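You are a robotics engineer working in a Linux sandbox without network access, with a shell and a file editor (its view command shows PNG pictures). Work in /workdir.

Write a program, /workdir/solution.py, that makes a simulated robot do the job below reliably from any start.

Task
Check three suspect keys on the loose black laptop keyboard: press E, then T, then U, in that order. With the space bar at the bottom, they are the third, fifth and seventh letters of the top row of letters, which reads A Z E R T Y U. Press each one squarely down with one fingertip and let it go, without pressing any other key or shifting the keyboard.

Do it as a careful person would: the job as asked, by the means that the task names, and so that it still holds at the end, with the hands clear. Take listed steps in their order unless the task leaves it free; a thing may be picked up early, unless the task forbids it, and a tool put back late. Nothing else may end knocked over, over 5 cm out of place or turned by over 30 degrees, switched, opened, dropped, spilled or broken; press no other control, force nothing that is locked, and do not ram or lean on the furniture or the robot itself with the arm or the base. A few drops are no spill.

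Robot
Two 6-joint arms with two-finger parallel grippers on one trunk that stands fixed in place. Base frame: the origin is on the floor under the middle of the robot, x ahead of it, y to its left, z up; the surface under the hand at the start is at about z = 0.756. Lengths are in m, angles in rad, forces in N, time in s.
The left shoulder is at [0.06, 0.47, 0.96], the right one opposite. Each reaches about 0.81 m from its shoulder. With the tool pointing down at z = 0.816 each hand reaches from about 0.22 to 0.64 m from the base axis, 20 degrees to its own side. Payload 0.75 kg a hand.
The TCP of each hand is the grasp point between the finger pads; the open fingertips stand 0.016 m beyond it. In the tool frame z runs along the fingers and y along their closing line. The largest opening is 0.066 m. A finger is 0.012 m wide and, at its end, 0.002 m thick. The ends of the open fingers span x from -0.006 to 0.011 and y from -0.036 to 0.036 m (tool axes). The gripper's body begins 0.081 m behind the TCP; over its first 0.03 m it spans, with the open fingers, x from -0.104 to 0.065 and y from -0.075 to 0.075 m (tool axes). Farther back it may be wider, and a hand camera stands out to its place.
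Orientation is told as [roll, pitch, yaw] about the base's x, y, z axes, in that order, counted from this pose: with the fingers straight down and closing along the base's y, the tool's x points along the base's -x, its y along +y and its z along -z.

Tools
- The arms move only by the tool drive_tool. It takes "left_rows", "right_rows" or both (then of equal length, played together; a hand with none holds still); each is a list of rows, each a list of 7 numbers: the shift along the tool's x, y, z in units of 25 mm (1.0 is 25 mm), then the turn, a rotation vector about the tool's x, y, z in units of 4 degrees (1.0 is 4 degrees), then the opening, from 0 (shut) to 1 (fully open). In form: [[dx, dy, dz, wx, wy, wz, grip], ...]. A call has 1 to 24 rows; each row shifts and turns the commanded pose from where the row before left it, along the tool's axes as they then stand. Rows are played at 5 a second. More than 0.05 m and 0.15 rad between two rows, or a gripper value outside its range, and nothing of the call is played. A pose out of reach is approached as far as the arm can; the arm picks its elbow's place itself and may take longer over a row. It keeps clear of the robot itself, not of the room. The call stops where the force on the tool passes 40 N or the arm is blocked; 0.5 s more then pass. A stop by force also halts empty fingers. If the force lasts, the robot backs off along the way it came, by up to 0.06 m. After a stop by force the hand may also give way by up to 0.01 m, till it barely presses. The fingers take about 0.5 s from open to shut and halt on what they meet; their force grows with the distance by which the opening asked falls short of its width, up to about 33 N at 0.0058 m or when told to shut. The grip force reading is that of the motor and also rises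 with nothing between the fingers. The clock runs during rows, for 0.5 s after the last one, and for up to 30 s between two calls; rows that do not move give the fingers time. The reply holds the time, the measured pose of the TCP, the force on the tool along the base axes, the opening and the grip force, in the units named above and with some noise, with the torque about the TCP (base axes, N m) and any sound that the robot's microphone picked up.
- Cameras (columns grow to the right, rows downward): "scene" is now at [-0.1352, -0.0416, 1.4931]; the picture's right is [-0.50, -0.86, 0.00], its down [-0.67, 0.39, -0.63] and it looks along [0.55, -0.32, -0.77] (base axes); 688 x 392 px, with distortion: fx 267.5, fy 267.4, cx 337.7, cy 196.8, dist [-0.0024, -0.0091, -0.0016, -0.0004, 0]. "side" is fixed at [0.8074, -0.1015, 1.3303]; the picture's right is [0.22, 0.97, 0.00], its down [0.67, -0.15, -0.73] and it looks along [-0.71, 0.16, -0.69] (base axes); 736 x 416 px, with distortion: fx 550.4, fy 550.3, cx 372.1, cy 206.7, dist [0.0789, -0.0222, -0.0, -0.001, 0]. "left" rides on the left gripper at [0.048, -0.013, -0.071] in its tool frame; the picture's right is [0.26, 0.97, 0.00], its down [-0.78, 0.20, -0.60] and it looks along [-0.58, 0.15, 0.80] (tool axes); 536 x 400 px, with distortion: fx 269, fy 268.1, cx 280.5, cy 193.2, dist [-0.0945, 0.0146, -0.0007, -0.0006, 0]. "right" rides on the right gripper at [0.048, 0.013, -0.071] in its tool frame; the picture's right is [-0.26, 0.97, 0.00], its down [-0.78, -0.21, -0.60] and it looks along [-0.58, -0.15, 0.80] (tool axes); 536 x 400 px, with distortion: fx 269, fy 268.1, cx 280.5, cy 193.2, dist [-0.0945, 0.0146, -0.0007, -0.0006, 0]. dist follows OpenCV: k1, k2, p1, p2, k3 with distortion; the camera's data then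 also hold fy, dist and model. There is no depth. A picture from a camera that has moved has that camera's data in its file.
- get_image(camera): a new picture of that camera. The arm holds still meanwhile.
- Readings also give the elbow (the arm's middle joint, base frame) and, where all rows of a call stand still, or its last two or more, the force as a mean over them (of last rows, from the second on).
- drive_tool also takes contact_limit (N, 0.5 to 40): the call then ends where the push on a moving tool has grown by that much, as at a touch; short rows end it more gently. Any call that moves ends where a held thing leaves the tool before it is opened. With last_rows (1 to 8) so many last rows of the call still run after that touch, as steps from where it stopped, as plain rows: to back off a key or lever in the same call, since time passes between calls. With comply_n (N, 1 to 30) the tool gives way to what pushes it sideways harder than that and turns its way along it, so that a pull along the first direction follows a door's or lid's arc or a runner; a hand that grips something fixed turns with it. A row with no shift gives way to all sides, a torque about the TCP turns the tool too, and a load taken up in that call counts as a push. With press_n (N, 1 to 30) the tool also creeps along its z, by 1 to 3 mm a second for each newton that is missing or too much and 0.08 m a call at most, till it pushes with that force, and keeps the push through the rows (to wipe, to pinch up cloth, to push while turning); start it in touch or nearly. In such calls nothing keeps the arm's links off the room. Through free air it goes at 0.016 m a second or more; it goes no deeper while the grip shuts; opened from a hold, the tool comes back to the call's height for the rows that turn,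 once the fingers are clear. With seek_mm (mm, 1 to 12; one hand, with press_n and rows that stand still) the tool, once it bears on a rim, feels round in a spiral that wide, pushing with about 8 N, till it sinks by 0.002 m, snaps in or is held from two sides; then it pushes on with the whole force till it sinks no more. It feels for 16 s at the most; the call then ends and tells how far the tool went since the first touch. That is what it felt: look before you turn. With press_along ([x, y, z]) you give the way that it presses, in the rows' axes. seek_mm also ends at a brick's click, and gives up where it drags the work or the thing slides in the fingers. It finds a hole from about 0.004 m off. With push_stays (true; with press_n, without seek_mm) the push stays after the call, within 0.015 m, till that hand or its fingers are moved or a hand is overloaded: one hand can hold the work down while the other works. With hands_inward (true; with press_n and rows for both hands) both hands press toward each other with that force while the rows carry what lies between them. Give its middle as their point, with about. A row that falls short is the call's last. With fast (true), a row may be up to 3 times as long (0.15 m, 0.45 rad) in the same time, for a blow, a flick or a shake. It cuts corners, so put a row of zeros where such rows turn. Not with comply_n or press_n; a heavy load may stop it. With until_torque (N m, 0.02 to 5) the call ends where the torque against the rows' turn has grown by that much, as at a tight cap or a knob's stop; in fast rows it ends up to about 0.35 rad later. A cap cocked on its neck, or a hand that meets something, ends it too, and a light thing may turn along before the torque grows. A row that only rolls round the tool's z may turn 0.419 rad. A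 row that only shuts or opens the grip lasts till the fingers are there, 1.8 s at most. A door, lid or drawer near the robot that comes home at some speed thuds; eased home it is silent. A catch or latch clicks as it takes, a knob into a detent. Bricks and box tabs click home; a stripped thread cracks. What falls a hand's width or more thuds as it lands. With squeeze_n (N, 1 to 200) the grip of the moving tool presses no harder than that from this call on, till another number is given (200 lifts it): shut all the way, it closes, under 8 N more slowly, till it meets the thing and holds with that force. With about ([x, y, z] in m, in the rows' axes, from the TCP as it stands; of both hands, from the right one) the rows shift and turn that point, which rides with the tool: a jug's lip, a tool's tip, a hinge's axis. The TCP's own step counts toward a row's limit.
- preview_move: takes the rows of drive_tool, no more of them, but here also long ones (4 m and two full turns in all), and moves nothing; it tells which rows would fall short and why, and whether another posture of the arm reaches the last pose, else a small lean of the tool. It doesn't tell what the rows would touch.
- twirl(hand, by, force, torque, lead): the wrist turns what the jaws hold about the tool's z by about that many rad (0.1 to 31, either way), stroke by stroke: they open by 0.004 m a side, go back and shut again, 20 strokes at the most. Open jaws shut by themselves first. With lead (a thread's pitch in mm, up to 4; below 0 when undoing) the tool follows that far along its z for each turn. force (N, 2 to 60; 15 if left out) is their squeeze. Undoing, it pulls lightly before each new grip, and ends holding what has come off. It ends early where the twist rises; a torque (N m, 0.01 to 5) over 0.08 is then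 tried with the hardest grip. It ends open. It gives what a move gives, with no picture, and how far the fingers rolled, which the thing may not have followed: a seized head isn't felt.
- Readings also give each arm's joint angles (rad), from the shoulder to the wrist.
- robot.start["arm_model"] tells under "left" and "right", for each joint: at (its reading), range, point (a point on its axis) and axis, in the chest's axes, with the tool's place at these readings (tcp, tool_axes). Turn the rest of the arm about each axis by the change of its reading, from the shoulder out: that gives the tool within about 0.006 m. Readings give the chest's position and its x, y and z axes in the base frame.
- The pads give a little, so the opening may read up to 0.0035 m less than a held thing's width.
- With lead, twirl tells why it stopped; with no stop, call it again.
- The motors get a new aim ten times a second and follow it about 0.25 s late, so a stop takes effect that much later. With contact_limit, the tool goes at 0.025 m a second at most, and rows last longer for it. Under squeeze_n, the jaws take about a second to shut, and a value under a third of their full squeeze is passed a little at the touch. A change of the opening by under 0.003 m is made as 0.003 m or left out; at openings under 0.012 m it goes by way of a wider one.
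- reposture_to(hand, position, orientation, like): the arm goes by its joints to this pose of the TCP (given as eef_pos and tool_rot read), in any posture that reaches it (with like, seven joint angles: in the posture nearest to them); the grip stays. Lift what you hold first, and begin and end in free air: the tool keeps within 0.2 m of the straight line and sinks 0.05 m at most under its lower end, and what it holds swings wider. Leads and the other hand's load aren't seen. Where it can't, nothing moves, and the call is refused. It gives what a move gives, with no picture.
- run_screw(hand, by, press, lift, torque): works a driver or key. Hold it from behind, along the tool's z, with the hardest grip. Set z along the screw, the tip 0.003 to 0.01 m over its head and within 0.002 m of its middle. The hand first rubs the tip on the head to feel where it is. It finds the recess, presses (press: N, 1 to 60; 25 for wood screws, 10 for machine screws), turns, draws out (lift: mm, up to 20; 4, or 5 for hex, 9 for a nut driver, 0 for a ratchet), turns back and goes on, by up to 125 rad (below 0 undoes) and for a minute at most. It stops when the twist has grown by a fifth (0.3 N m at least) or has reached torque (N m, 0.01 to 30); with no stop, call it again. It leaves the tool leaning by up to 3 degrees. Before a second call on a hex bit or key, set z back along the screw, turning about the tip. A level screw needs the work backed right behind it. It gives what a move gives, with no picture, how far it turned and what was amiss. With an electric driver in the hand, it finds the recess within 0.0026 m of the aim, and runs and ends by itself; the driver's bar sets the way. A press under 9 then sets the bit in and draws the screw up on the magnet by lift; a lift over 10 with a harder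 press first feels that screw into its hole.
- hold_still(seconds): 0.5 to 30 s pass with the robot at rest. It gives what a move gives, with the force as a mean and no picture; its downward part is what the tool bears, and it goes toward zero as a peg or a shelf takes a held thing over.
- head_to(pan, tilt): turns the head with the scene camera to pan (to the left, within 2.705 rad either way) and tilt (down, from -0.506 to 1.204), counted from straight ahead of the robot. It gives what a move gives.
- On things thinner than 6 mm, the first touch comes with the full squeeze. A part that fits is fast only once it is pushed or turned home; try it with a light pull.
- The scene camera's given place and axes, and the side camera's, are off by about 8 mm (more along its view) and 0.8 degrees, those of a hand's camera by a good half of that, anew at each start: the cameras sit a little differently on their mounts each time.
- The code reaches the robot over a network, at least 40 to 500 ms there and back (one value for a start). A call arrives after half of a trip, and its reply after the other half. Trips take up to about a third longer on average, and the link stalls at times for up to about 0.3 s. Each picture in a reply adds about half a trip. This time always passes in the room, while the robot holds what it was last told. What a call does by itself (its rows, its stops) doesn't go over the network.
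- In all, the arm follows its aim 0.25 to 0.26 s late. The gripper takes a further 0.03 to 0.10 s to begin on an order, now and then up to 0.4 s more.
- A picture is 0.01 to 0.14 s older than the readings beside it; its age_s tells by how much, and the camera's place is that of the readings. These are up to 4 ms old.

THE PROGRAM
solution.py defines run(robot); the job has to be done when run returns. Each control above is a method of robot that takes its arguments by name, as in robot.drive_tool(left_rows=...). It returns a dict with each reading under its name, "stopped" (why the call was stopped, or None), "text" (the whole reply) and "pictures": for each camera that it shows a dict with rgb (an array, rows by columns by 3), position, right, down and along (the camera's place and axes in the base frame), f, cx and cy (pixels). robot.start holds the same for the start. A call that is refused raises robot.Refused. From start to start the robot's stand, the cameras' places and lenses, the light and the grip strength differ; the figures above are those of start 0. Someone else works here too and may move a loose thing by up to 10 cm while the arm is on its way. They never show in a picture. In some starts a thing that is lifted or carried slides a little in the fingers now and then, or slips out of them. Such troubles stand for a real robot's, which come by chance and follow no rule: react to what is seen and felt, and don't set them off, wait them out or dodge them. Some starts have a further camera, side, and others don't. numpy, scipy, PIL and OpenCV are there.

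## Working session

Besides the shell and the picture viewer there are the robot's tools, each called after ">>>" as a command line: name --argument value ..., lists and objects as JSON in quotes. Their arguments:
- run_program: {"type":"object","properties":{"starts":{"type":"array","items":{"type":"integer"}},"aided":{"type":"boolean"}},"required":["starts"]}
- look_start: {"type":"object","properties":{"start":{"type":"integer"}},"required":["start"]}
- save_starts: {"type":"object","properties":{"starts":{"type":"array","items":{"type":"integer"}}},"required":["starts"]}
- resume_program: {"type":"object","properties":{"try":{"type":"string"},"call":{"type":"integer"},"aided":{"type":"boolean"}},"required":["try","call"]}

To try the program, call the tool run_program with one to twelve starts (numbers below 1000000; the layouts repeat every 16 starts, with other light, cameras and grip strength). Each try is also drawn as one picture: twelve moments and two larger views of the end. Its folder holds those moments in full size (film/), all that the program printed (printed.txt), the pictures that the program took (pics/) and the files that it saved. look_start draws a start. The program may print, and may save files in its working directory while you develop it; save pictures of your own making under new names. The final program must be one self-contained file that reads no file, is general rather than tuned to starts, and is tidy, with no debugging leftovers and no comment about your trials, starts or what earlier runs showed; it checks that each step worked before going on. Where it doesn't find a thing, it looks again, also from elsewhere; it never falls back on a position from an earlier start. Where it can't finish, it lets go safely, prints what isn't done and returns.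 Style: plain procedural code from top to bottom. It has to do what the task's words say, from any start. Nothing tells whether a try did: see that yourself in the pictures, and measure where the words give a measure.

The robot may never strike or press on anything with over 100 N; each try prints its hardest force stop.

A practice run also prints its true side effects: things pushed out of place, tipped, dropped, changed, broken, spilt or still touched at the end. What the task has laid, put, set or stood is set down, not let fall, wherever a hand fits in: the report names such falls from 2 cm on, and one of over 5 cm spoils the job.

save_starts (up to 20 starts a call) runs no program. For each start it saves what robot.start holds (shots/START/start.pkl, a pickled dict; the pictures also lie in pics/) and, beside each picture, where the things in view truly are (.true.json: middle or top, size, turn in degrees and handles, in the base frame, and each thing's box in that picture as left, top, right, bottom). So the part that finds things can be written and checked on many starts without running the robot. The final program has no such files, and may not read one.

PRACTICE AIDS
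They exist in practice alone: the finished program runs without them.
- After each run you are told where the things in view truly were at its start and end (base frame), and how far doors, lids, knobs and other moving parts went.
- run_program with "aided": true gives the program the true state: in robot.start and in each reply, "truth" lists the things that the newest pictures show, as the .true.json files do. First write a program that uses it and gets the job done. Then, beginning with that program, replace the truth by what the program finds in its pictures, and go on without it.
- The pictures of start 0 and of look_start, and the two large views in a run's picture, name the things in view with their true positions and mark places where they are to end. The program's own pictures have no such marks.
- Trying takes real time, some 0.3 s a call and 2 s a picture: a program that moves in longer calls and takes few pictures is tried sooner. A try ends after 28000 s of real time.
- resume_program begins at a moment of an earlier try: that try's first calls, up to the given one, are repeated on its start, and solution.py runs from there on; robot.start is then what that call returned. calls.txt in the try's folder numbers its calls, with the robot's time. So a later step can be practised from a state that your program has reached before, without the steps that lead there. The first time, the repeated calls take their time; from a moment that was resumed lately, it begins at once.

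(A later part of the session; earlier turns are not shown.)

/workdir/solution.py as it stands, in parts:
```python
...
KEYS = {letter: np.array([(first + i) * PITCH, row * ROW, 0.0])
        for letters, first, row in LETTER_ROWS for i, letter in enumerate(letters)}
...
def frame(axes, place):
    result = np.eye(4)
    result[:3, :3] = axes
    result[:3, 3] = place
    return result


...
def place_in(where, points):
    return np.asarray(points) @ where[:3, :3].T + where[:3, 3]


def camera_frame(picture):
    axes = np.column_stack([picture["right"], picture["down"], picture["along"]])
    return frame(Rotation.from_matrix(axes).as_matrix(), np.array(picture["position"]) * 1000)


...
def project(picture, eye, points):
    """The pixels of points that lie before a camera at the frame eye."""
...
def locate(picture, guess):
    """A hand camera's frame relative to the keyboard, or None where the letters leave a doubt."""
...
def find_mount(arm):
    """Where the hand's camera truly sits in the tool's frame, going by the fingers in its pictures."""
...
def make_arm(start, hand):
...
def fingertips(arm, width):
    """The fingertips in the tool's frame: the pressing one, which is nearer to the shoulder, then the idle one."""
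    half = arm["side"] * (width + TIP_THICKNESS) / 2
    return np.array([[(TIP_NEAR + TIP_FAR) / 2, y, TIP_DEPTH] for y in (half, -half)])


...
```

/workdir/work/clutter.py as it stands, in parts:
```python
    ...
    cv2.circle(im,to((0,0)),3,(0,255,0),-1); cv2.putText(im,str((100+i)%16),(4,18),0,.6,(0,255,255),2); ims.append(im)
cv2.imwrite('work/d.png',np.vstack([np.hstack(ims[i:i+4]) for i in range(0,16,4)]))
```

>>> run_program --starts '[204,205,206,207,208,209,210,211]'

```text
start 204: the program ran to its end; ended at 96 s after 73 calls; force stops 0; side effects: none; picture: runs/015_start204/film.png
truly, at the start (base frame, m): e key middle [0.49, 0.033, 0.77], slid to -0.0 (shut 0.0, open 0.002); t key middle [0.49, -0.004, 0.77], slid to -0.0 (shut 0.0, open 0.002); u key middle [0.491, -0.041, 0.77], slid to -0.0 (shut 0.0, open 0.002); bottom row twelfth key middle [0.436, -0.19, 0.77], slid to -0.0 (shut 0.0, open 0.002); bottom row thirteenth key middle [0.437, -0.218, 0.77], slid to -0.0 (shut 0.0, open 0.002); bottom row eleventh key middle [0.436, -0.162, 0.77], slid to -0.0 (shut 0.0, open 0.002); lower row seventeenth key middle [0.446, -0.236, 0.77], slid to -0.0 (shut 0.0, open 0.002); lower row fifteenth key middle [0.455, -0.199, 0.77], slid to -0.0 (shut 0.0, open 0.002); bottom row tenth key middle [0.436, -0.144, 0.77], slid to -0.0 (shut 0.0, open 0.002); lower row sixteenth key middle [0.456, -0.218, 0.77], slid to -0.0 (shut 0.0, open 0.002); lower row fourteenth key middle [0.455, -0.181, 0.77], slid to -0.0 (shut 0.0, open 0.002); bottom row ninth key middle [0.435, -0.125, 0.77], slid to -0.0 (shut 0.0, open 0.002); lower row thirteenth key middle [0.455, -0.146, 0.77], slid to -0.0 (shut 0.0, open 0.002); bottom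 row first key middle [0.432, 0.095, 0.77], slid to -0.0 (shut 0.0, open 0.002); home row fifteenth key middle [0.474, -0.199, 0.77], slid to -0.0 (shut 0.0, open 0.002); home row sixteenth key middle [0.474, -0.217, 0.77], slid to -0.0 (shut 0.0, open 0.002)
truly, at the end (base frame, m): e key middle [0.489, 0.033, 0.77], slid to -0.0 (shut 0.0, open 0.002); t key middle [0.49, -0.004, 0.77], slid to -0.0 (shut 0.0, open 0.002); u key middle [0.49, -0.041, 0.77], slid to -0.0 (shut 0.0, open 0.002); lower row seventeenth key middle [0.446, -0.237, 0.77], slid to -0.0 (shut 0.0, open 0.002); bottom row thirteenth key middle [0.436, -0.218, 0.77], slid to -0.0 (shut 0.0, open 0.002); lower row sixteenth key middle [0.455, -0.218, 0.77], slid to -0.0 (shut 0.0, open 0.002); bottom row twelfth key middle [0.436, -0.19, 0.77], slid to -0.0 (shut 0.0, open 0.002); lower row fifteenth key middle [0.455, -0.199, 0.77], slid to -0.0 (shut 0.0, open 0.002); upper row eighteenth key middle [0.484, -0.236, 0.77], slid to -0.0 (shut 0.0, open 0.002); home row sixteenth key middle [0.474, -0.218, 0.77], slid to -0.0 (shut 0.0, open 0.002); lower row fourteenth key middle [0.455, -0.181, 0.77], slid to -0.0 (shut 0.0, open 0.002); bottom row eleventh key middle [0.436, -0.163, 0.77], slid to -0.0 (shut 0.0, open 0.002); home row fifteenth key middle [0.474, -0.199, 0.77], slid to -0.0 (shut 0.0, open 0.002); upper row seventeenth key middle [0.493, -0.217, 0.77], slid to -0.0 (shut 0.0, open 0.002); home row fourteenth key middle [0.474, -0.181, 0.77], slid to -0.0 (shut 0.0, open 0.002); bottom row tenth key middle [0.435, -0.144, 0.77], slid to -0.0 (shut 0.0, open 0.002)
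truly, parts that move: e key slides from 0 (shut) to 2 (open) mm: -0 at the start, -0 to 1.6 on the way, -0 at the end; t key slides from 0 (shut) to 2 (open) mm: -0 at the start, -0 to 1.6 on the way, -0 at the end; u key slides from 0 (shut) to 2 (open) mm: -0 at the start, -0 to 1.6 on the way, -0 at the end; bottom row twelfth key slides from 0 (shut) to 2 (open) mm: -0 at the start, -0 to -0 on the way, -0 at the end; bottom row thirteenth key slides from 0 (shut) to 2 (open) mm: -0 at the start, -0 to -0 on the way, -0 at the end; bottom row eleventh key slides from 0 (shut) to 2 (open) mm: -0 at the start, -0 to -0 on the way, -0 at the end; lower row seventeenth key slides from 0 (shut) to 2 (open) mm: -0 at the start, -0 to -0 on the way, -0 at the end; lower row fifteenth key slides from 0 (shut) to 2 (open) mm: -0 at the start, -0 to -0 on the way, -0 at the end
E pressed and let go
T pressed and let go
U pressed and let go

start 205: the program ran to its end; ended at 84 s after 82 calls; force stops 0; side effects: none; picture: runs/015_start205/film.png
truly, at the start (base frame, m): e key middle [0.486, 0.033, 0.772], slid to -0.0 (shut 0.0, open 0.002); t key middle [0.483, -0.004, 0.772], slid to -0.0 (shut 0.0, open 0.002); u key middle [0.479, -0.04, 0.772], slid to -0.0 (shut 0.0, open 0.002); bottom row thirteenth key middle [0.406, -0.211, 0.772], slid to -0.0 (shut 0.0, open 0.002); lower row seventeenth key middle [0.414, -0.23, 0.772], slid to -0.0 (shut 0.0, open 0.002); lower row sixteenth key middle [0.425, -0.212, 0.772], slid to -0.0 (shut 0.0, open 0.002); bottom row twelfth key middle [0.409, -0.183, 0.772], slid to -0.0 (shut 0.0, open 0.002); lower row fifteenth key middle [0.427, -0.194, 0.772], slid to -0.0 (shut 0.0, open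 0.002); home row sixteenth key middle [0.444, -0.214, 0.772], slid to -0.0 (shut 0.0, open 0.002); home row fifteenth key middle [0.445, -0.196, 0.772], slid to -0.0 (shut 0.0, open 0.002); lower row fourteenth key middle [0.428, -0.175, 0.772], slid to -0.0 (shut 0.0, open 0.002); upper row eighteenth key middle [0.451, -0.234, 0.772], slid to -0.0 (shut 0.0, open 0.002); upper row seventeenth key middle [0.463, -0.216, 0.772], slid to -0.0 (shut 0.0, open 0.002); home row fourteenth key middle [0.447, -0.177, 0.772], slid to -0.0 (shut 0.0, open 0.002); bottom row eleventh key middle [0.411, -0.155, 0.772], slid to -0.0 (shut 0.0, open 0.002); upper row sixteenth key middle [0.464, -0.197, 0.772], slid to -0.0 (shut 0.0, open 0.002)
truly, at the end (base frame, m): e key middle [0.486, 0.033, 0.772], slid to -0.0 (shut 0.0, open 0.002); t key middle [0.483, -0.004, 0.772], slid to -0.0 (shut 0.0, open 0.002); u key middle [0.479, -0.041, 0.772], slid to -0.0 (shut 0.0, open 0.002); lower row seventeenth key middle [0.414, -0.23, 0.772], slid to -0.0 (shut 0.0, open 0.002); bottom row thirteenth key middle [0.406, -0.211, 0.772], slid to -0.0 (shut 0.0, open 0.002); lower row sixteenth key middle [0.425, -0.213, 0.772], slid to -0.0 (shut 0.0, open 0.002); upper row eighteenth key middle [0.451, -0.234, 0.772], slid to -0.0 (shut 0.0, open 0.002); bottom row twelfth key middle [0.409, -0.183, 0.772], slid to -0.0 (shut 0.0, open 0.002); home row sixteenth key middle [0.444, -0.214, 0.772], slid to -0.0 (shut 0.0, open 0.002); lower row fifteenth key middle [0.427, -0.194, 0.772], slid to -0.0 (shut 0.0, open 0.002); home row fifteenth key middle [0.446, -0.196, 0.772], slid to -0.0 (shut 0.0, open 0.002); upper row seventeenth key middle [0.463, -0.216, 0.772], slid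 to -0.0 (shut 0.0, open 0.002); lower row fourteenth key middle [0.428, -0.176, 0.772], slid to -0.0 (shut 0.0, open 0.002); number row eighteenth key middle [0.48, -0.236, 0.772], slid to -0.0 (shut 0.0, open 0.002); bottom row eleventh key middle [0.411, -0.155, 0.772], slid to -0.0 (shut 0.0, open 0.002); upper row sixteenth key middle [0.464, -0.198, 0.772], slid to -0.0 (shut 0.0, open 0.002)
truly, parts that move: e key slides from 0 (shut) to 2 (open) mm: -0 at the start, -0 to 1.6 on the way, -0 at the end; t key slides from 0 (shut) to 2 (open) mm: -0 at the start, -0 to 1.6 on the way, -0 at the end; u key slides from 0 (shut) to 2 (open) mm: -0 at the start, -0 to 1.6 on the way, -0 at the end; bottom row thirteenth key slides from 0 (shut) to 2 (open) mm: -0 at the start, -0 to -0 on the way, -0 at the end; lower row seventeenth key slides from 0 (shut) to 2 (open) mm: -0 at the start, -0 to -0 on the way, -0 at the end; lower row sixteenth key slides from 0 (shut) to 2 (open) mm: -0 at the start, -0 to -0 on the way, -0 at the end; bottom row twelfth key slides from 0 (shut) to 2 (open) mm: -0 at the start, -0 to -0 on the way, -0 at the end; lower row fifteenth key slides from 0 (shut) to 2 (open) mm: -0 at the start, -0 to -0 on the way, -0 at the end
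E pressed and let go
T pressed and let go
U pressed and let go

start 206: the program ran to its end; ended at 77 s after 67 calls; force stops 0; side effects: none; picture: runs/015_start206/film.png
truly, at the start (base frame, m): e key middle [0.495, 0.022, 0.772], slid to -0.0 (shut 0.0, open 0.002); t key middle [0.495, -0.015, 0.772], slid to -0.0 (shut 0.0, open 0.002); u key middle [0.496, -0.052, 0.772], slid to -0.0 (shut 0.0, open 0.002); bottom row tenth key middle [0.441, -0.155, 0.772], slid to -0.0 (shut 0.0, open 0.002); bottom row ninth key middle [0.441, -0.137, 0.772], slid to -0.0 (shut 0.0, open 0.002); bottom row eleventh key middle [0.441, -0.174, 0.772], slid to -0.0 (shut 0.0, open 0.002); bottom row eighth key middle [0.44, -0.118, 0.772], slid to -0.0 (shut 0.0, open 0.002); bottom row seventh key middle [0.44, -0.099, 0.772], slid to -0.0 (shut 0.0, open 0.002); lower row thirteenth key middle [0.46, -0.157, 0.772], slid to -0.0 (shut 0.0, open 0.002); lower row twelfth key middle [0.459, -0.122, 0.772], slid to -0.0 (shut 0.0, open 0.002); bottom row twelfth key middle [0.442, -0.201, 0.772], slid to -0.0 (shut 0.0, open 0.002); lower row eleventh key middle [0.459, -0.104, 0.772], slid to -0.0 (shut 0.0, open 0.002); bottom row sixth key middle [0.44, -0.081, 0.772], slid to -0.0 (shut 0.0, open 0.002); lower row fourteenth key middle [0.46, -0.192, 0.772], slid to -0.0 (shut 0.0, open 0.002); home row thirteenth key middle [0.479, -0.15, 0.772], slid to -0.0 (shut 0.0, open 0.002); home row twelfth key middle [0.478, -0.131, 0.772], slid to -0.0 (shut 0.0, open 0.002)
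truly, at the end (base frame, m): e key middle [0.495, 0.022, 0.772], slid to -0.0 (shut 0.0, open 0.002); t key middle [0.495, -0.015, 0.772], slid to -0.0 (shut 0.0, open 0.002); u key middle [0.496, -0.052, 0.772], slid to -0.0 (shut 0.0, open 0.002); lower row seventeenth key middle [0.452, -0.248, 0.772], slid to -0.0 (shut 0.0, open 0.002); bottom row thirteenth key middle [0.442, -0.229, 0.772], slid to -0.0 (shut 0.0, open 0.002); lower row sixteenth key middle [0.461, -0.229, 0.772], slid to -0.0 (shut 0.0, open 0.002); bottom row twelfth key middle [0.442, -0.202, 0.772], slid to -0.0 (shut 0.0, open 0.002); lower row fifteenth key middle [0.461, -0.21, 0.772], slid to -0.0 (shut 0.0, open 0.002); home row sixteenth key middle [0.48, -0.229, 0.772], slid to -0.0 (shut 0.0, open 0.002); upper row eighteenth key middle [0.49, -0.247, 0.772], slid to -0.0 (shut 0.0, open 0.002); bottom row eleventh key middle [0.441, -0.174, 0.772], slid to -0.0 (shut 0.0, open 0.002); lower row fourteenth key middle [0.46, -0.192, 0.772], slid to -0.0 (shut 0.0, open 0.002); home row fifteenth key middle [0.48, -0.21, 0.772], slid to -0.0 (shut 0.0, open 0.002); bottom row tenth key middle [0.441, -0.155, 0.772], slid to -0.0 (shut 0.0, open 0.002); upper row seventeenth key middle [0.499, -0.228, 0.772], slid to -0.0 (shut 0.0, open 0.002); home row fourteenth key middle [0.479, -0.192, 0.772], slid to -0.0 (shut 0.0, open 0.002)
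truly, parts that move: e key slides from 0 (shut) to 2 (open) mm: -0 at the start, -0 to 1.6 on the way, -0 at the end; t key slides from 0 (shut) to 2 (open) mm: -0 at the start, -0 to 1.5 on the way, -0 at the end; u key slides from 0 (shut) to 2 (open) mm: -0 at the start, -0 to 1.6 on the way, -0 at the end; bottom row tenth key slides from 0 (shut) to 2 (open) mm: -0 at the start, -0 to -0 on the way, -0 at the end; bottom row ninth key slides from 0 (shut) to 2 (open) mm: -0 at the start, -0 to -0 on the way, -0 at the end; bottom row eleventh key slides from 0 (shut) to 2 (open) mm: -0 at the start, -0 to -0 on the way, -0 at the end; bottom row eighth key slides from 0 (shut) to 2 (open) mm: -0 at the start, -0 to -0 on the way, -0 at the end; bottom row seventh key slides from 0 (shut) to 2 (open) mm: -0 at the start, -0 to -0 on the way, -0 at the end
E pressed and let go
T pressed and let go
U pressed and let go

start 207: the program ran to its end; ended at 107 s after 78 calls; force stops 0; side effects: none; picture: runs/015_start207/film.png
truly, at the start (base frame, m): e key middle [0.485, 0.025, 0.771], slid to -0.0 (shut 0.0, open 0.002); t key middle [0.482, -0.012, 0.771], slid to -0.0 (shut 0.0, open 0.002); u key middle [0.478, -0.049, 0.771], slid to -0.0 (shut 0.0, open 0.002); bottom row twelfth key middle [0.407, -0.192, 0.771], slid to -0.0 (shut 0.0, open 0.002); bottom row thirteenth key middle [0.405, -0.219, 0.771], slid to -0.0 (shut 0.0, open 0.002); bottom row eleventh key middle [0.41, -0.164, 0.771], slid to -0.0 (shut 0.0, open 0.002); lower row fifteenth key middle [0.425, -0.203, 0.771], slid to -0.0 (shut 0.0, open 0.002); bottom row first key middle [0.435, 0.093, 0.771], slid to -0.0 (shut 0.0, open 0.002); lower row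 seventeenth key middle [0.412, -0.239, 0.771], slid to -0.0 (shut 0.0, open 0.002); lower row sixteenth key middle [0.423, -0.221, 0.771], slid to -0.0 (shut 0.0, open 0.002); lower row fourteenth key middle [0.427, -0.184, 0.771], slid to -0.0 (shut 0.0, open 0.002); bottom row tenth key middle [0.412, -0.145, 0.771], slid to -0.0 (shut 0.0, open 0.002); home row fifteenth key middle [0.444, -0.204, 0.771], slid to -0.0 (shut 0.0, open 0.002); home row sixteenth key middle [0.442, -0.223, 0.771], slid to -0.0 (shut 0.0, open 0.002); home row fourteenth key middle [0.446, -0.186, 0.771], slid to -0.0 (shut 0.0, open 0.002); lower row thirteenth key middle [0.43, -0.15, 0.771], slid to -0.0 (shut 0.0, open 0.002)
truly, at the end (base frame, m): e key middle [0.485, 0.024, 0.771], slid to -0.0 (shut 0.0, open 0.002); t key middle [0.482, -0.013, 0.771], slid to -0.0 (shut 0.0, open 0.002); u key middle [0.478, -0.05, 0.771], slid to -0.0 (shut 0.0, open 0.002); lower row seventeenth key middle [0.412, -0.239, 0.771], slid to -0.0 (shut 0.0, open 0.002); bottom row thirteenth key middle [0.405, -0.22, 0.771], slid to -0.0 (shut 0.0, open 0.002); lower row sixteenth key middle [0.424, -0.221, 0.771], slid to -0.0 (shut 0.0, open 0.002); upper row eighteenth key middle [0.45, -0.243, 0.771], slid to -0.0 (shut 0.0, open 0.002); bottom row twelfth key middle [0.408, -0.192, 0.771], slid to -0.0 (shut 0.0, open 0.002); home row sixteenth key middle [0.442, -0.223, 0.771], slid to -0.0 (shut 0.0, open 0.002); lower row fifteenth key middle [0.425, -0.203, 0.771], slid to -0.0 (shut 0.0, open 0.002); home row fifteenth key middle [0.444, -0.205, 0.771], slid to -0.0 (shut 0.0, open 0.002); upper row seventeenth key middle [0.461, -0.225, 0.771], slid to -0.0 (shut 0.0, open 0.002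); lower row fourteenth key middle [0.427, -0.185, 0.771], slid to -0.0 (shut 0.0, open 0.002); number row eighteenth key middle [0.478, -0.245, 0.771], slid to -0.0 (shut 0.0, open 0.002); bottom row eleventh key middle [0.41, -0.164, 0.771], slid to -0.0 (shut 0.0, open 0.002); upper row sixteenth key middle [0.463, -0.207, 0.771], slid to -0.0 (shut 0.0, open 0.002)
truly, parts that move: e key slides from 0 (shut) to 2 (open) mm: -0 at the start, -0 to 1.6 on the way, -0 at the end; t key slides from 0 (shut) to 2 (open) mm: -0 at the start, -0 to 1.6 on the way, -0 at the end; u key slides from 0 (shut) to 2 (open) mm: -0 at the start, -0 to 1.6 on the way, -0 at the end; bottom row twelfth key slides from 0 (shut) to 2 (open) mm: -0 at the start, -0 to -0 on the way, -0 at the end; bottom row thirteenth key slides from 0 (shut) to 2 (open) mm: -0 at the start, -0 to -0 on the way, -0 at the end; bottom row eleventh key slides from 0 (shut) to 2 (open) mm: -0 at the start, -0 to -0 on the way, -0 at the end; lower row fifteenth key slides from 0 (shut) to 2 (open) mm: -0 at the start, -0 to -0 on the way, -0 at the end; bottom row first key slides from 0 (shut) to 2 (open) mm: -0 at the start, -0 to -0 on the way, -0 at the end
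E pressed and let go
T pressed and let go
U pressed and let go

start 208: the program ran to its end; ended at 137 s after 99 calls; force stops 0; side effects: none; picture: runs/015_start208/film.png
truly, at the start (base frame, m): e key middle [0.468, 0.044, 0.761], slid to -0.0 (shut 0.0, open 0.002); t key middle [0.468, 0.007, 0.761], slid to -0.0 (shut 0.0, open 0.002); u key middle [0.468, -0.03, 0.761], slid to -0.0 (shut 0.0, open 0.002); bottom row eleventh key middle [0.412, -0.151, 0.761], slid to -0.0 (shut 0.0, open 0.002); bottom row tenth key middle [0.412, -0.133, 0.761], slid to -0.0 (shut 0.0, open 0.002); bottom row twelfth key middle [0.412, -0.179, 0.761], slid to -0.0 (shut 0.0, open 0.002); bottom row ninth key middle [0.412, -0.114, 0.761], slid to -0.0 (shut 0.0, open 0.002); lower row thirteenth key middle [0.431, -0.135, 0.761], slid to -0.0 (shut 0.0, open 0.002); lower row fourteenth key middle [0.431, -0.17, 0.761], slid to -0.0 (shut 0.0, open 0.002); lower row fifteenth key middle [0.431, -0.188, 0.761], slid to -0.0 (shut 0.0, open 0.002); bottom row eighth key middle [0.412, -0.095, 0.761], slid to -0.0 (shut 0.0, open 0.002); bottom row thirteenth key middle [0.412, -0.207, 0.761], slid to -0.0 (shut 0.0, open 0.002); home row thirteenth key middle [0.45, -0.128, 0.761], slid to -0.0 (shut 0.0, open 0.002); lower row twelfth key middle [0.431, -0.1, 0.761], slid to -0.0 (shut 0.0, open 0.002); home row fourteenth key middle [0.45, -0.17, 0.761], slid to -0.0 (shut 0.0, open 0.002); enter key middle [0.459, -0.149, 0.761], slid to -0.0 (shut 0.0, open 0.002)
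truly, at the end (base frame, m): e key middle [0.468, 0.044, 0.761], slid to -0.0 (shut 0.0, open 0.002); t key middle [0.468, 0.007, 0.761], slid to -0.0 (shut 0.0, open 0.002); u key middle [0.468, -0.03, 0.761], slid to -0.0 (shut 0.0, open 0.002); lower row seventeenth key middle [0.422, -0.225, 0.761], slid to -0.0 (shut 0.0, open 0.002); bottom row thirteenth key middle [0.412, -0.207, 0.761], slid to -0.0 (shut 0.0, open 0.002); lower row sixteenth key middle [0.431, -0.206, 0.761], slid to -0.0 (shut 0.0, open 0.002); bottom row twelfth key middle [0.412, -0.179, 0.761], slid to -0.0 (shut 0.0, open 0.002); upper row eighteenth key middle [0.46, -0.225, 0.761], slid to -0.0 (shut 0.0, open 0.002); lower row fifteenth key middle [0.431, -0.188, 0.761], slid to -0.0 (shut 0.0, open 0.002); home row sixteenth key middle [0.45, -0.206, 0.761], slid to -0.0 (shut 0.0, open 0.002); home row fifteenth key middle [0.45, -0.188, 0.761], slid to -0.0 (shut 0.0, open 0.002); lower row fourteenth key middle [0.431, -0.169, 0.761], slid to -0.0 (shut 0.0, open 0.002); upper row seventeenth key middle [0.469, -0.206, 0.761], slid to -0.0 (shut 0.0, open 0.002); bottom row eleventh key middle [0.412, -0.151, 0.761], slid to -0.0 (shut 0.0, open 0.002); number row eighteenth key middle [0.488, -0.225, 0.761], slid to -0.0 (shut 0.0, open 0.002); home row fourteenth key middle [0.45, -0.169, 0.761], slid to -0.0 (shut 0.0, open 0.002)
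truly, parts that move: e key slides from 0 (shut) to 2 (open) mm: -0 at the start, -0 to 1.6 on the way, -0 at the end; t key slides from 0 (shut) to 2 (open) mm: -0 at the start, -0 to 1.6 on the way, -0 at the end; u key slides from 0 (shut) to 2 (open) mm: -0 at the start, -0 to 1.6 on the way, -0 at the end; bottom row eleventh key slides from 0 (shut) to 2 (open) mm: -0 at the start, -0 to -0 on the way, -0 at the end; bottom row tenth key slides from 0 (shut) to 2 (open) mm: -0 at the start, -0 to -0 on the way, -0 at the end; bottom row twelfth key slides from 0 (shut) to 2 (open) mm: -0 at the start, -0 to -0 on the way, -0 at the end; bottom row ninth key slides from 0 (shut) to 2 (open) mm: -0 at the start, -0 to -0 on the way, -0 at the end; lower row thirteenth key slides from 0 (shut) to 2 (open) mm: -0 at the start, -0 to -0 on the way, -0 at the end
E pressed and let go
T pressed and let go
U pressed and let go

start 209: the program ran to its end; ended at 77 s after 83 calls; force stops 0; side effects: none; picture: runs/015_start209/film.png
truly, at the start (base frame, m): e key middle [0.476, 0.086, 0.774], slid to -0.0 (shut 0.0, open 0.002); t key middle [0.473, 0.049, 0.774], slid to -0.0 (shut 0.0, open 0.002); u key middle [0.469, 0.012, 0.774], slid to -0.0 (shut 0.0, open 0.002); bottom row eleventh key middle [0.401, -0.102, 0.774], slid to -0.0 (shut 0.0, open 0.002); bottom row tenth key middle [0.403, -0.084, 0.774], slid to -0.0 (shut 0.0, open 0.002); bottom row twelfth key middle [0.398, -0.13, 0.774], slid to -0.0 (shut 0.0, open 0.002); bottom row ninth key middle [0.405, -0.065, 0.774], slid to -0.0 (shut 0.0, open 0.002); bottom row thirteenth key middle [0.396, -0.158, 0.774], slid to -0.0 (shut 0.0, open 0.002); lower row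 fourteenth key middle [0.418, -0.123, 0.774], slid to -0.0 (shut 0.0, open 0.002); lower row thirteenth key middle [0.421, -0.088, 0.774], slid to -0.0 (shut 0.0, open 0.002); bottom row eighth key middle [0.406, -0.047, 0.774], slid to -0.0 (shut 0.0, open 0.002); lower row fifteenth key middle [0.416, -0.141, 0.774], slid to -0.0 (shut 0.0, open 0.002); lower row sixteenth key middle [0.415, -0.16, 0.774], slid to -0.0 (shut 0.0, open 0.002); lower row twelfth key middle [0.425, -0.053, 0.774], slid to -0.0 (shut 0.0, open 0.002); bottom row seventh key middle [0.408, -0.029, 0.774], slid to -0.0 (shut 0.0, open 0.002); lower row seventeenth key middle [0.403, -0.177, 0.774], slid to -0.0 (shut 0.0, open 0.002)
truly, at the end (base frame, m): e key middle [0.477, 0.086, 0.774], slid to -0.0 (shut 0.0, open 0.002); t key middle [0.473, 0.049, 0.774], slid to -0.0 (shut 0.0, open 0.002); u key middle [0.469, 0.012, 0.774], slid to -0.0 (shut 0.0, open 0.002); lower row seventeenth key middle [0.404, -0.177, 0.774], slid to -0.0 (shut 0.0, open 0.002); bottom row thirteenth key middle [0.396, -0.158, 0.774], slid to -0.0 (shut 0.0, open 0.002); lower row sixteenth key middle [0.415, -0.16, 0.774], slid to -0.0 (shut 0.0, open 0.002); upper row eighteenth key middle [0.441, -0.181, 0.774], slid to -0.0 (shut 0.0, open 0.002); home row sixteenth key middle [0.434, -0.162, 0.774], slid to -0.0 (shut 0.0, open 0.002); lower row fifteenth key middle [0.417, -0.141, 0.774], slid to -0.0 (shut 0.0, open 0.002); bottom row twelfth key middle [0.399, -0.13, 0.774], slid to -0.0 (shut 0.0, open 0.002); number row eighteenth key middle [0.469, -0.184, 0.774], slid to -0.0 (shut 0.0, open 0.002); bottom row first key middle [0.426, 0.154, 0.774], slid to -0.0 (shut 0.0, open 0.002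); upper row seventeenth key middle [0.452, -0.164, 0.774], slid to -0.0 (shut 0.0, open 0.002); home row fifteenth key middle [0.435, -0.143, 0.774], slid to -0.0 (shut 0.0, open 0.002); function row nineteenth key middle [0.484, -0.185, 0.774], slid to -0.0 (shut 0.0, open 0.002); lower row fourteenth key middle [0.418, -0.123, 0.774], slid to -0.0 (shut 0.0, open 0.002)
truly, parts that move: e key slides from 0 (shut) to 2 (open) mm: -0 at the start, -0 to 1.6 on the way, -0 at the end; t key slides from 0 (shut) to 2 (open) mm: -0 at the start, -0 to 1.6 on the way, -0 at the end; u key slides from 0 (shut) to 2 (open) mm: -0 at the start, -0 to 1.6 on the way, -0 at the end; bottom row eleventh key slides from 0 (shut) to 2 (open) mm: -0 at the start, -0 to -0 on the way, -0 at the end; bottom row tenth key slides from 0 (shut) to 2 (open) mm: -0 at the start, -0 to -0 on the way, -0 at the end; bottom row twelfth key slides from 0 (shut) to 2 (open) mm: -0 at the start, -0 to -0 on the way, -0 at the end; bottom row ninth key slides from 0 (shut) to 2 (open) mm: -0 at the start, -0 to -0 on the way, -0 at the end; bottom row thirteenth key slides from 0 (shut) to 2 (open) mm: -0 at the start, -0 to -0 on the way, -0 at the end
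E pressed and let go
T pressed and let go
U pressed and let go

start 210: the program ran to its end; ended at 89 s after 72 calls; force stops 0; side effects: none; picture: runs/015_start210/film.png
truly, at the start (base frame, m): e key middle [0.476, 0.075, 0.756], slid to -0.0 (shut 0.0, open 0.002); t key middle [0.48, 0.038, 0.756], slid to -0.0 (shut 0.0, open 0.002); u key middle [0.484, 0.001, 0.756], slid to -0.0 (shut 0.0, open 0.002); bottom row first key middle [0.412, 0.131, 0.756], slid to -0.0 (shut 0.0, open 0.002); lower row first key middle [0.431, 0.133, 0.756], slid to -0.0 (shut 0.0, open 0.002); bottom row second key middle [0.414, 0.111, 0.756], slid to -0.0 (shut 0.0, open 0.002); home row first key middle [0.45, 0.13, 0.756], slid to -0.0 (shut 0.0, open 0.002); lower row second key middle [0.433, 0.112, 0.756], slid to -0.0 (shut 0.0, open 0.002); bottom row tenth key middle [0.439, -0.106, 0.756], slid to -0.0 (shut 0.0, open 0.002); bottom row ninth key middle [0.437, -0.088, 0.756], slid to -0.0 (shut 0.0, open 0.002); upper row first key middle [0.469, 0.135, 0.756], slid to -0.0 (shut 0.0, open 0.002); bottom row third key middle [0.417, 0.093, 0.756], slid to -0.0 (shut 0.0, open 0.002); bottom row eleventh key middle [0.441, -0.125, 0.756], slid to -0.0 (shut 0.0, open 0.002); bottom row eighth key middle [0.435, -0.07, 0.756], slid to -0.0 (shut 0.0, open 0.002); bottom row seventh key middle [0.433, -0.051, 0.756], slid to -0.0 (shut 0.0, open 0.002); w key middle [0.435, 0.094, 0.756], slid to -0.0 (shut 0.0, open 0.002)
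truly, at the end (base frame, m): e key middle [0.476, 0.075, 0.756], slid to -0.0 (shut 0.0, open 0.002); t key middle [0.48, 0.038, 0.756], slid to -0.0 (shut 0.0, open 0.002); u key middle [0.484, 0.001, 0.756], slid to -0.0 (shut 0.0, open 0.002); lower row seventeenth key middle [0.459, -0.198, 0.756], slid to -0.0 (shut 0.0, open 0.002); bottom row thirteenth key middle [0.447, -0.18, 0.756], slid to -0.0 (shut 0.0, open 0.002); lower row sixteenth key middle [0.466, -0.178, 0.756], slid to -0.0 (shut 0.0, open 0.002); bottom row twelfth key middle [0.444, -0.153, 0.756], slid to -0.0 (shut 0.0, open 0.002); bottom row first key middle [0.412, 0.131, 0.756], slid to -0.0 (shut 0.0, open 0.002); lower row fifteenth key middle [0.464, -0.16, 0.756], slid to -0.0 (shut 0.0, open 0.002); upper row eighteenth key middle [0.496, -0.193, 0.756], slid to -0.0 (shut 0.0, open 0.002); home row sixteenth key middle [0.485, -0.176, 0.756], slid to -0.0 (shut 0.0, open 0.002); lower row first key middle [0.431, 0.133, 0.756], slid to -0.0 (shut 0.0, open 0.002); lower row fourteenth key middle [0.462, -0.141, 0.756], slid to -0.0 (shut 0.0, open 0.002); bottom row eleventh key middle [0.441, -0.125, 0.756], slid to -0.0 (shut 0.0, open 0.002); home row fifteenth key middle [0.483, -0.157, 0.756], slid to -0.0 (shut 0.0, open 0.002); bottom row second key middle [0.414, 0.111, 0.756], slid to -0.0 (shut 0.0, open 0.002)
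truly, parts that move: e key slides from 0 (shut) to 2 (open) mm: -0 at the start, -0 to 1.6 on the way, -0 at the end; t key slides from 0 (shut) to 2 (open) mm: -0 at the start, -0 to 1.6 on the way, -0 at the end; u key slides from 0 (shut) to 2 (open) mm: -0 at the start, -0 to 1.6 on the way, -0 at the end; bottom row first key slides from 0 (shut) to 2 (open) mm: -0 at the start, -0 to -0 on the way, -0 at the end; lower row first key slides from 0 (shut) to 2 (open) mm: -0 at the start, -0 to -0 on the way, -0 at the end; bottom row second key slides from 0 (shut) to 2 (open) mm: -0 at the start, -0 to -0 on the way, -0 at the end; home row first key slides from 0 (shut) to 2 (open) mm: -0 at the start, -0 to -0 on the way, -0 at the end; lower row second key slides from 0 (shut) to 2 (open) mm: -0 at the start, -0 to -0 on the way, -0 at the end
E pressed and let go
T pressed and let go
U pressed and let go

start 211: the program ran to its end; ended at 63 s after 65 calls; force stops 0; side effects: none; picture: runs/015_start211/film.png
truly, at the start (base frame, m): e key middle [0.449, 0.131, 0.772], slid to -0.0 (shut 0.0, open 0.002); t key middle [0.453, 0.095, 0.772], slid to -0.0 (shut 0.0, open 0.002); u key middle [0.457, 0.058, 0.772], slid to -0.0 (shut 0.0, open 0.002); bottom row twelfth key middle [0.417, -0.096, 0.772], slid to -0.0 (shut 0.0, open 0.002); bottom row thirteenth key middle [0.42, -0.124, 0.772], slid to -0.0 (shut 0.0, open 0.002); bottom row eleventh key middle [0.414, -0.068, 0.772], slid to -0.0 (shut 0.0, open 0.002); lower row first key middle [0.404, 0.189, 0.772], slid to -0.0 (shut 0.0, open 0.002); bottom row tenth key middle [0.412, -0.05, 0.772], slid to -0.0 (shut 0.0, open 0.002); bottom row first key middle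 [0.385, 0.188, 0.772], slid to -0.0 (shut 0.0, open 0.002); lower row fifteenth key middle [0.436, -0.103, 0.772], slid to -0.0 (shut 0.0, open 0.002); upper row first key middle [0.442, 0.191, 0.772], slid to -0.0 (shut 0.0, open 0.002); number row first key middle [0.46, 0.198, 0.772], slid to -0.0 (shut 0.0, open 0.002); lower row seventeenth key middle [0.431, -0.141, 0.772], slid to -0.0 (shut 0.0, open 0.002); home row first key middle [0.424, 0.187, 0.772], slid to -0.0 (shut 0.0, open 0.002); lower row fourteenth key middle [0.434, -0.085, 0.772], slid to -0.0 (shut 0.0, open 0.002); lower row sixteenth key middle [0.438, -0.122, 0.772], slid to -0.0 (shut 0.0, open 0.002)
truly, at the end (base frame, m): e key middle [0.448, 0.132, 0.772], slid to -0.0 (shut 0.0, open 0.002); t key middle [0.452, 0.095, 0.772], slid to -0.0 (shut 0.0, open 0.002); u key middle [0.456, 0.059, 0.772], slid to -0.0 (shut 0.0, open 0.002); bottom row first key middle [0.384, 0.189, 0.772], slid to -0.0 (shut 0.0, open 0.002); lower row first key middle [0.403, 0.19, 0.772], slid to -0.0 (shut 0.0, open 0.002); bottom row second key middle [0.387, 0.168, 0.772], slid to -0.0 (shut 0.0, open 0.002); home row first key middle [0.422, 0.188, 0.772], slid to -0.0 (shut 0.0, open 0.002); lower row second key middle [0.405, 0.17, 0.772], slid to -0.0 (shut 0.0, open 0.002); upper row first key middle [0.441, 0.192, 0.772], slid to -0.0 (shut 0.0, open 0.002); bottom row third key middle [0.389, 0.15, 0.772], slid to -0.0 (shut 0.0, open 0.002); number row first key middle [0.459, 0.199, 0.772], slid to -0.0 (shut 0.0, open 0.002); w key middle [0.407, 0.151, 0.772], slid to -0.0 (shut 0.0, open 0.002); q key middle [0.425, 0.163, 0.772], slid to -0.0 (shut 0.0, open 0.002); a key middle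 [0.444, 0.169, 0.772], slid to -0.0 (shut 0.0, open 0.002); escape key middle [0.474, 0.201, 0.772], slid to -0.0 (shut 0.0, open 0.002); bottom row fourth key middle [0.391, 0.132, 0.772], slid to -0.0 (shut 0.0, open 0.002)
truly, parts that move: e key slides from 0 (shut) to 2 (open) mm: -0 at the start, -0 to 1.6 on the way, -0 at the end; t key slides from 0 (shut) to 2 (open) mm: -0 at the start, -0 to 1.6 on the way, -0 at the end; u key slides from 0 (shut) to 2 (open) mm: -0 at the start, -0 to 1.6 on the way, -0 at the end; bottom row twelfth key slides from 0 (shut) to 2 (open) mm: -0 at the start, -0 to -0 on the way, -0 at the end; bottom row thirteenth key slides from 0 (shut) to 2 (open) mm: -0 at the start, -0 to -0 on the way, -0 at the end; bottom row eleventh key slides from 0 (shut) to 2 (open) mm: -0 at the start, -0 to -0 on the way, -0 at the end; lower row first key slides from 0 (shut) to 2 (open) mm: -0 at the start, -0 to -0 on the way, -0 at the end; bottom row tenth key slides from 0 (shut) to 2 (open) mm: -0 at the start, -0 to -0 on the way, -0 at the end
E pressed and let go
T pressed and let go
U pressed and let go
```

```bash
cd /workdir; cat > work/verify.py <<'E'
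import sys,pickle,json,glob,os; sys.path.insert(0,'.')
from solution import *
np.set_printoptions(precision=1,suppress=True,linewidth=200,floatmode='fixed')
st=pickle.load(open('shots/0/start.pkl','rb')); tiles=[]
def load(f):
    p=json.load(open(f[:-4]+'.json')); p['rgb']=cv2.imread(f)[...,::-1].copy(); return p
for run in sorted(glob.glob('runs/014_*')+glob.glob('runs/015_*')):
    out=[]; files=sorted(glob.glob(run+'/pics/*.png')); arms={}; crops=[]
    for h in ('left','right'):
        a=make_arm(st,h); fs=[f for f in files if f.endswith(h+'.png')]
        a['shots']=[(load(fs[0]),66.)]+[(load(f),39.6) for f in fs[-4:] if len(fs)>4]; a['mount']=find_mount(a); arms[h]=a
    for f in files[4:]:
        h=f[:-4].split('_')[-1]; n=os.path.basename(f)[:3]
        if h not in arms: out.append(n+':'+h); continue
        p=load(f); cam=camera_frame(p); a=arms[h]
        if cam[2,3]>880: continue
        eye=locate(p,frame(cam[:3,:3],cam[:3,3]-[0,0,766]))
        if eye is None: out.append(n+':none'); continue
        eye=locate(p,eye); tool=eye@np.linalg.inv(a['mount']); t=place_in(tool,fingertips(a,39.6))
        if t[0,2]<2:
            k=min(KEYS,key=lambda k:np.linalg.norm(KEYS[k]-t[0]))
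            out.append('%s %s%s idle %.0f lean %.0f'%(n,k,t[0]-KEYS[k],t[1,2],np.degrees(np.arccos(-tool[2,2]))))
            c=project(p,eye,t[0]).astype(int); im=cv2.getRectSubPix(p['rgb'],(110,110),(float(c[0]),float(c[1])))
            im=cv2.resize((255*(im[...,::-1]/255.)**.6).astype(np.uint8),(160,160),interpolation=cv2.INTER_CUBIC)
            cv2.putText(im,run[-3:]+' '+k,(3,14),0,.5,(0,255,255),1); tiles.append(im)
    print(run[-3:],' | '.join(out),flush=True)
while len(tiles)%9: tiles.append(0*tiles[0])
cv2.imwrite('work/d.png',np.vstack([np.hstack(tiles[i:i+9]) for i in range(0,len(tiles),9)]))
E
time python3 work/verify.py; tr '\n' ';' < runs/015_start208/calls.txt | sed 's/ s drive_tool/d/g; s/ s get_image/IMG/g' | cut -c1-1200
```

```text
196 026 E[-2.2 -0.7 -2.0] idle 7 lean 12 | 050 T[-2.1 -0.9 -1.8] idle 7 lean 13 | 073 U[-1.2  0.1 -1.9] idle 9 lean 15
197 031 E[ 0.6  1.2 -1.4] idle 9 lean 14 | 053 T[ 0.7  0.4 -1.4] idle 8 lean 13 | 076 U[ 0.2  1.4 -1.2] idle 8 lean 13
198 030 E[-1.0 -0.6 -3.1] idle 6 lean 13 | 054 T[-1.5  1.3 -2.9] idle 7 lean 13 | 083 U[ 0.4 -0.7 -1.8] idle 7 lean 13
199 035 E[ 1.5 -1.8 -1.1] idle 9 lean 14 | 064 T[-0.6  0.4 -1.1] idle 7 lean 12 | 091 U[-0.8 -0.8 -0.9] idle 8 lean 13
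200 029 E[ 0.1 -0.5 -1.6] idle 11 lean 17 | 060 T[ 2.2 -0.7 -1.4] idle 8 lean 13 | 080 U[ 0.3 -0.6 -1.3] idle 8 lean 12
201 028 E[ 0.8 -0.5 -1.3] idle 9 lean 14 | 048 T[ 1.4 -0.6 -1.1] idle 8 lean 12 | 075 U[-0.7  0.1 -1.2] idle 9 lean 14
202 031 E[-0.8 -1.0 -1.9] idle 11 lean 19 | 056 T[-0.5 -1.3  1.8] idle 13 lean 15 | 062 T[-1.4 -1.5 -1.4] idle 9 lean 15 | 092 U[-0.7 -0.2 -1.6] idle 8 lean 14
203 030 E[-1.4 -2.7 -2.0] idle 7 lean 12 | 053 T[-0.5 -1.8 -2.0] idle 9 lean 16 | 081 U[-0.3 -1.2 -1.5] idle 7 lean 12
204 029 E[ 0.2  1.5 -1.7] idle 12 lean 19 | 053 T[-1.8 -0.0 -1.7] idle 16 lean 25 | 084 U[-0.2 -1.2 -1.7] idle 10 lean 17
205 032 E[-0.3  0.6 -1.4] idle 9 lean 15 | 057 T[-1.2 -0.8 -1.1] idle 14 lean 21 | 091 U[-0.6 -0.5 -2.1] idle 8 lean 14
206 024 E[-2.0 -1.8 -2.3] idle 11 lean 19 | 046 T[ 0.1  0.1 -1.6] idle 18 lean 28 | 075 U[ 0.3 -0.1 -2.4] idle 9 lean 16
207 029 E[ 2.3  1.5 -2.0] idle 12 lean 20 | 055 T[-0.7  0.6 -1.7] idle 16 lean 25 | 091 U[-0.3  1.0  0.5] idle 10 lean 13
208 029 E[1.7 3.4 1.5] idle 12 lean 14 | 054 E[-1.6 -1.4 -2.5] idle 7 lean 13 | 080 T[-1.0  0.1 -2.5] idle 10 lean 18 | 116 U[ 1.3 -1.6 -1.3] idle 9 lean 15
209 028 E[-1.0 -2.4 -0.3] idle 10 lean 14 | 063 T[-1.2 -1.8 -0.4] idle 9 lean 13 | 091 U[0.1 0.7 0.1] idle 14 lean 19
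210 031 E[-1.5 -2.2 -1.0] idle 8 lean 12 | 057 T[-0.8 -0.4 -1.1] idle 9 lean 14 | 082 U[-0.0 -0.1 -0.7] idle 15 lean 22
211 027 E[-1.0  1.0 -2.9] idle 7 lean 13 | 050 T[-0.0  1.6 -3.0] idle 6 lean 13 | 072 U[ 1.5  1.5 -2.8] idle 7 lean 13
1 3.1d;2 6.2d;3 6.6IMG;4 8.9d;5 9.3IMG;6 11.8d;7 12.2IMG;8 14.6d;9 16.5d;10 16.9IMG;11 19.1d;12 20.2d;13 21.3d;14 21.7IMG;15 23.1d;16 23.5IMG;17 24.8d;18 25.9d;19 27.0d;20 28.1d;21 29.2d;22 30.3d;23 31.4d;24 31.8IMG;25 33.9d;26 35.8d;27 37.7d;28 39.5d;29 40.9d;30 41.3IMG;31 43.3d;32 43.7IMG;33 45.1d;34 46.2d;35 46.6IMG;36 48.0d;37 49.1d;38 50.1d;39 51.2d;40 52.4d;41 53.5d;42 54.5d;43 55.7d;44 56.0IMG;45 58.1d;46 59.6d;47 61.4d;48 64.5d;49 65.8d;50 66.9d;51 67.3IMG;52 69.3d;53 69.6IMG;54 71.2d;55 71.6IMG;56 73.0d;57 74.1d;58 75.2d;59 76.3d;60 77.4d;61 78.5d;62 79.5d;63 80.6d;64 81.7d;65 82.8d;66 83.2IMG;67 85.3d;68 86.8d;69 89.1d;70 93.8d;71 98.1d;72 98.4IMG;73 101.0d;74 101.3IMG;75 103.8d;76 104.1IMG;77 106.6d;78 108.5d;79 108.9IMG;80 110.9d;81 112.0d;82 112.4IMG;83 114.0d;84 115.1d;85 116.2d;86 116.6IMG;87 118.0d;88 119.1d;89 120.2d;90 121.3d;91 122.4d;92 123.5d;93 124.6d;94 125.7d;95 126.0IMG;96 128.2d;97 129.7d;98 131.8d;99 136.3d;
real	0m45.070s
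user	0m45.837s
sys	0m5.827s
```

View /workdir/work/d.png

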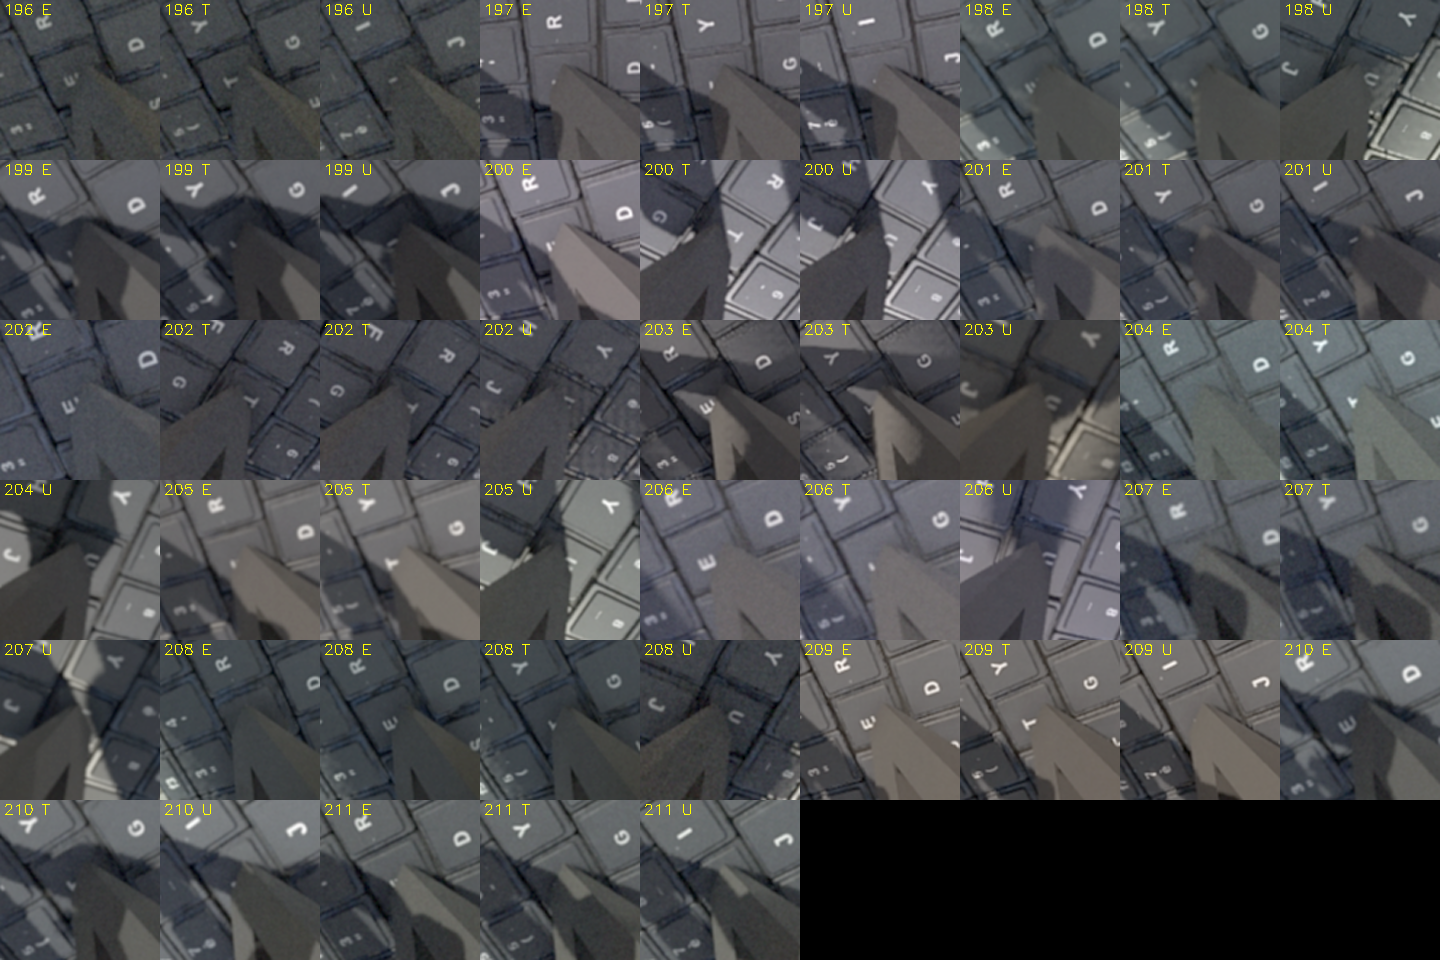

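```bash
cd /workdir && md5sum solution.py runs/014_start196/solution.py runs/015_start211/solution.py && grep -nE "open\(|pickle|HACK|truth|_S\[" solution.py
```

```text
7701eb9549e4005187ba132fbad42dbc  solution.py
7701eb9549e4005187ba132fbad42dbc  runs/014_start196/solution.py
7701eb9549e4005187ba132fbad42dbc  runs/015_start211/solution.py
```

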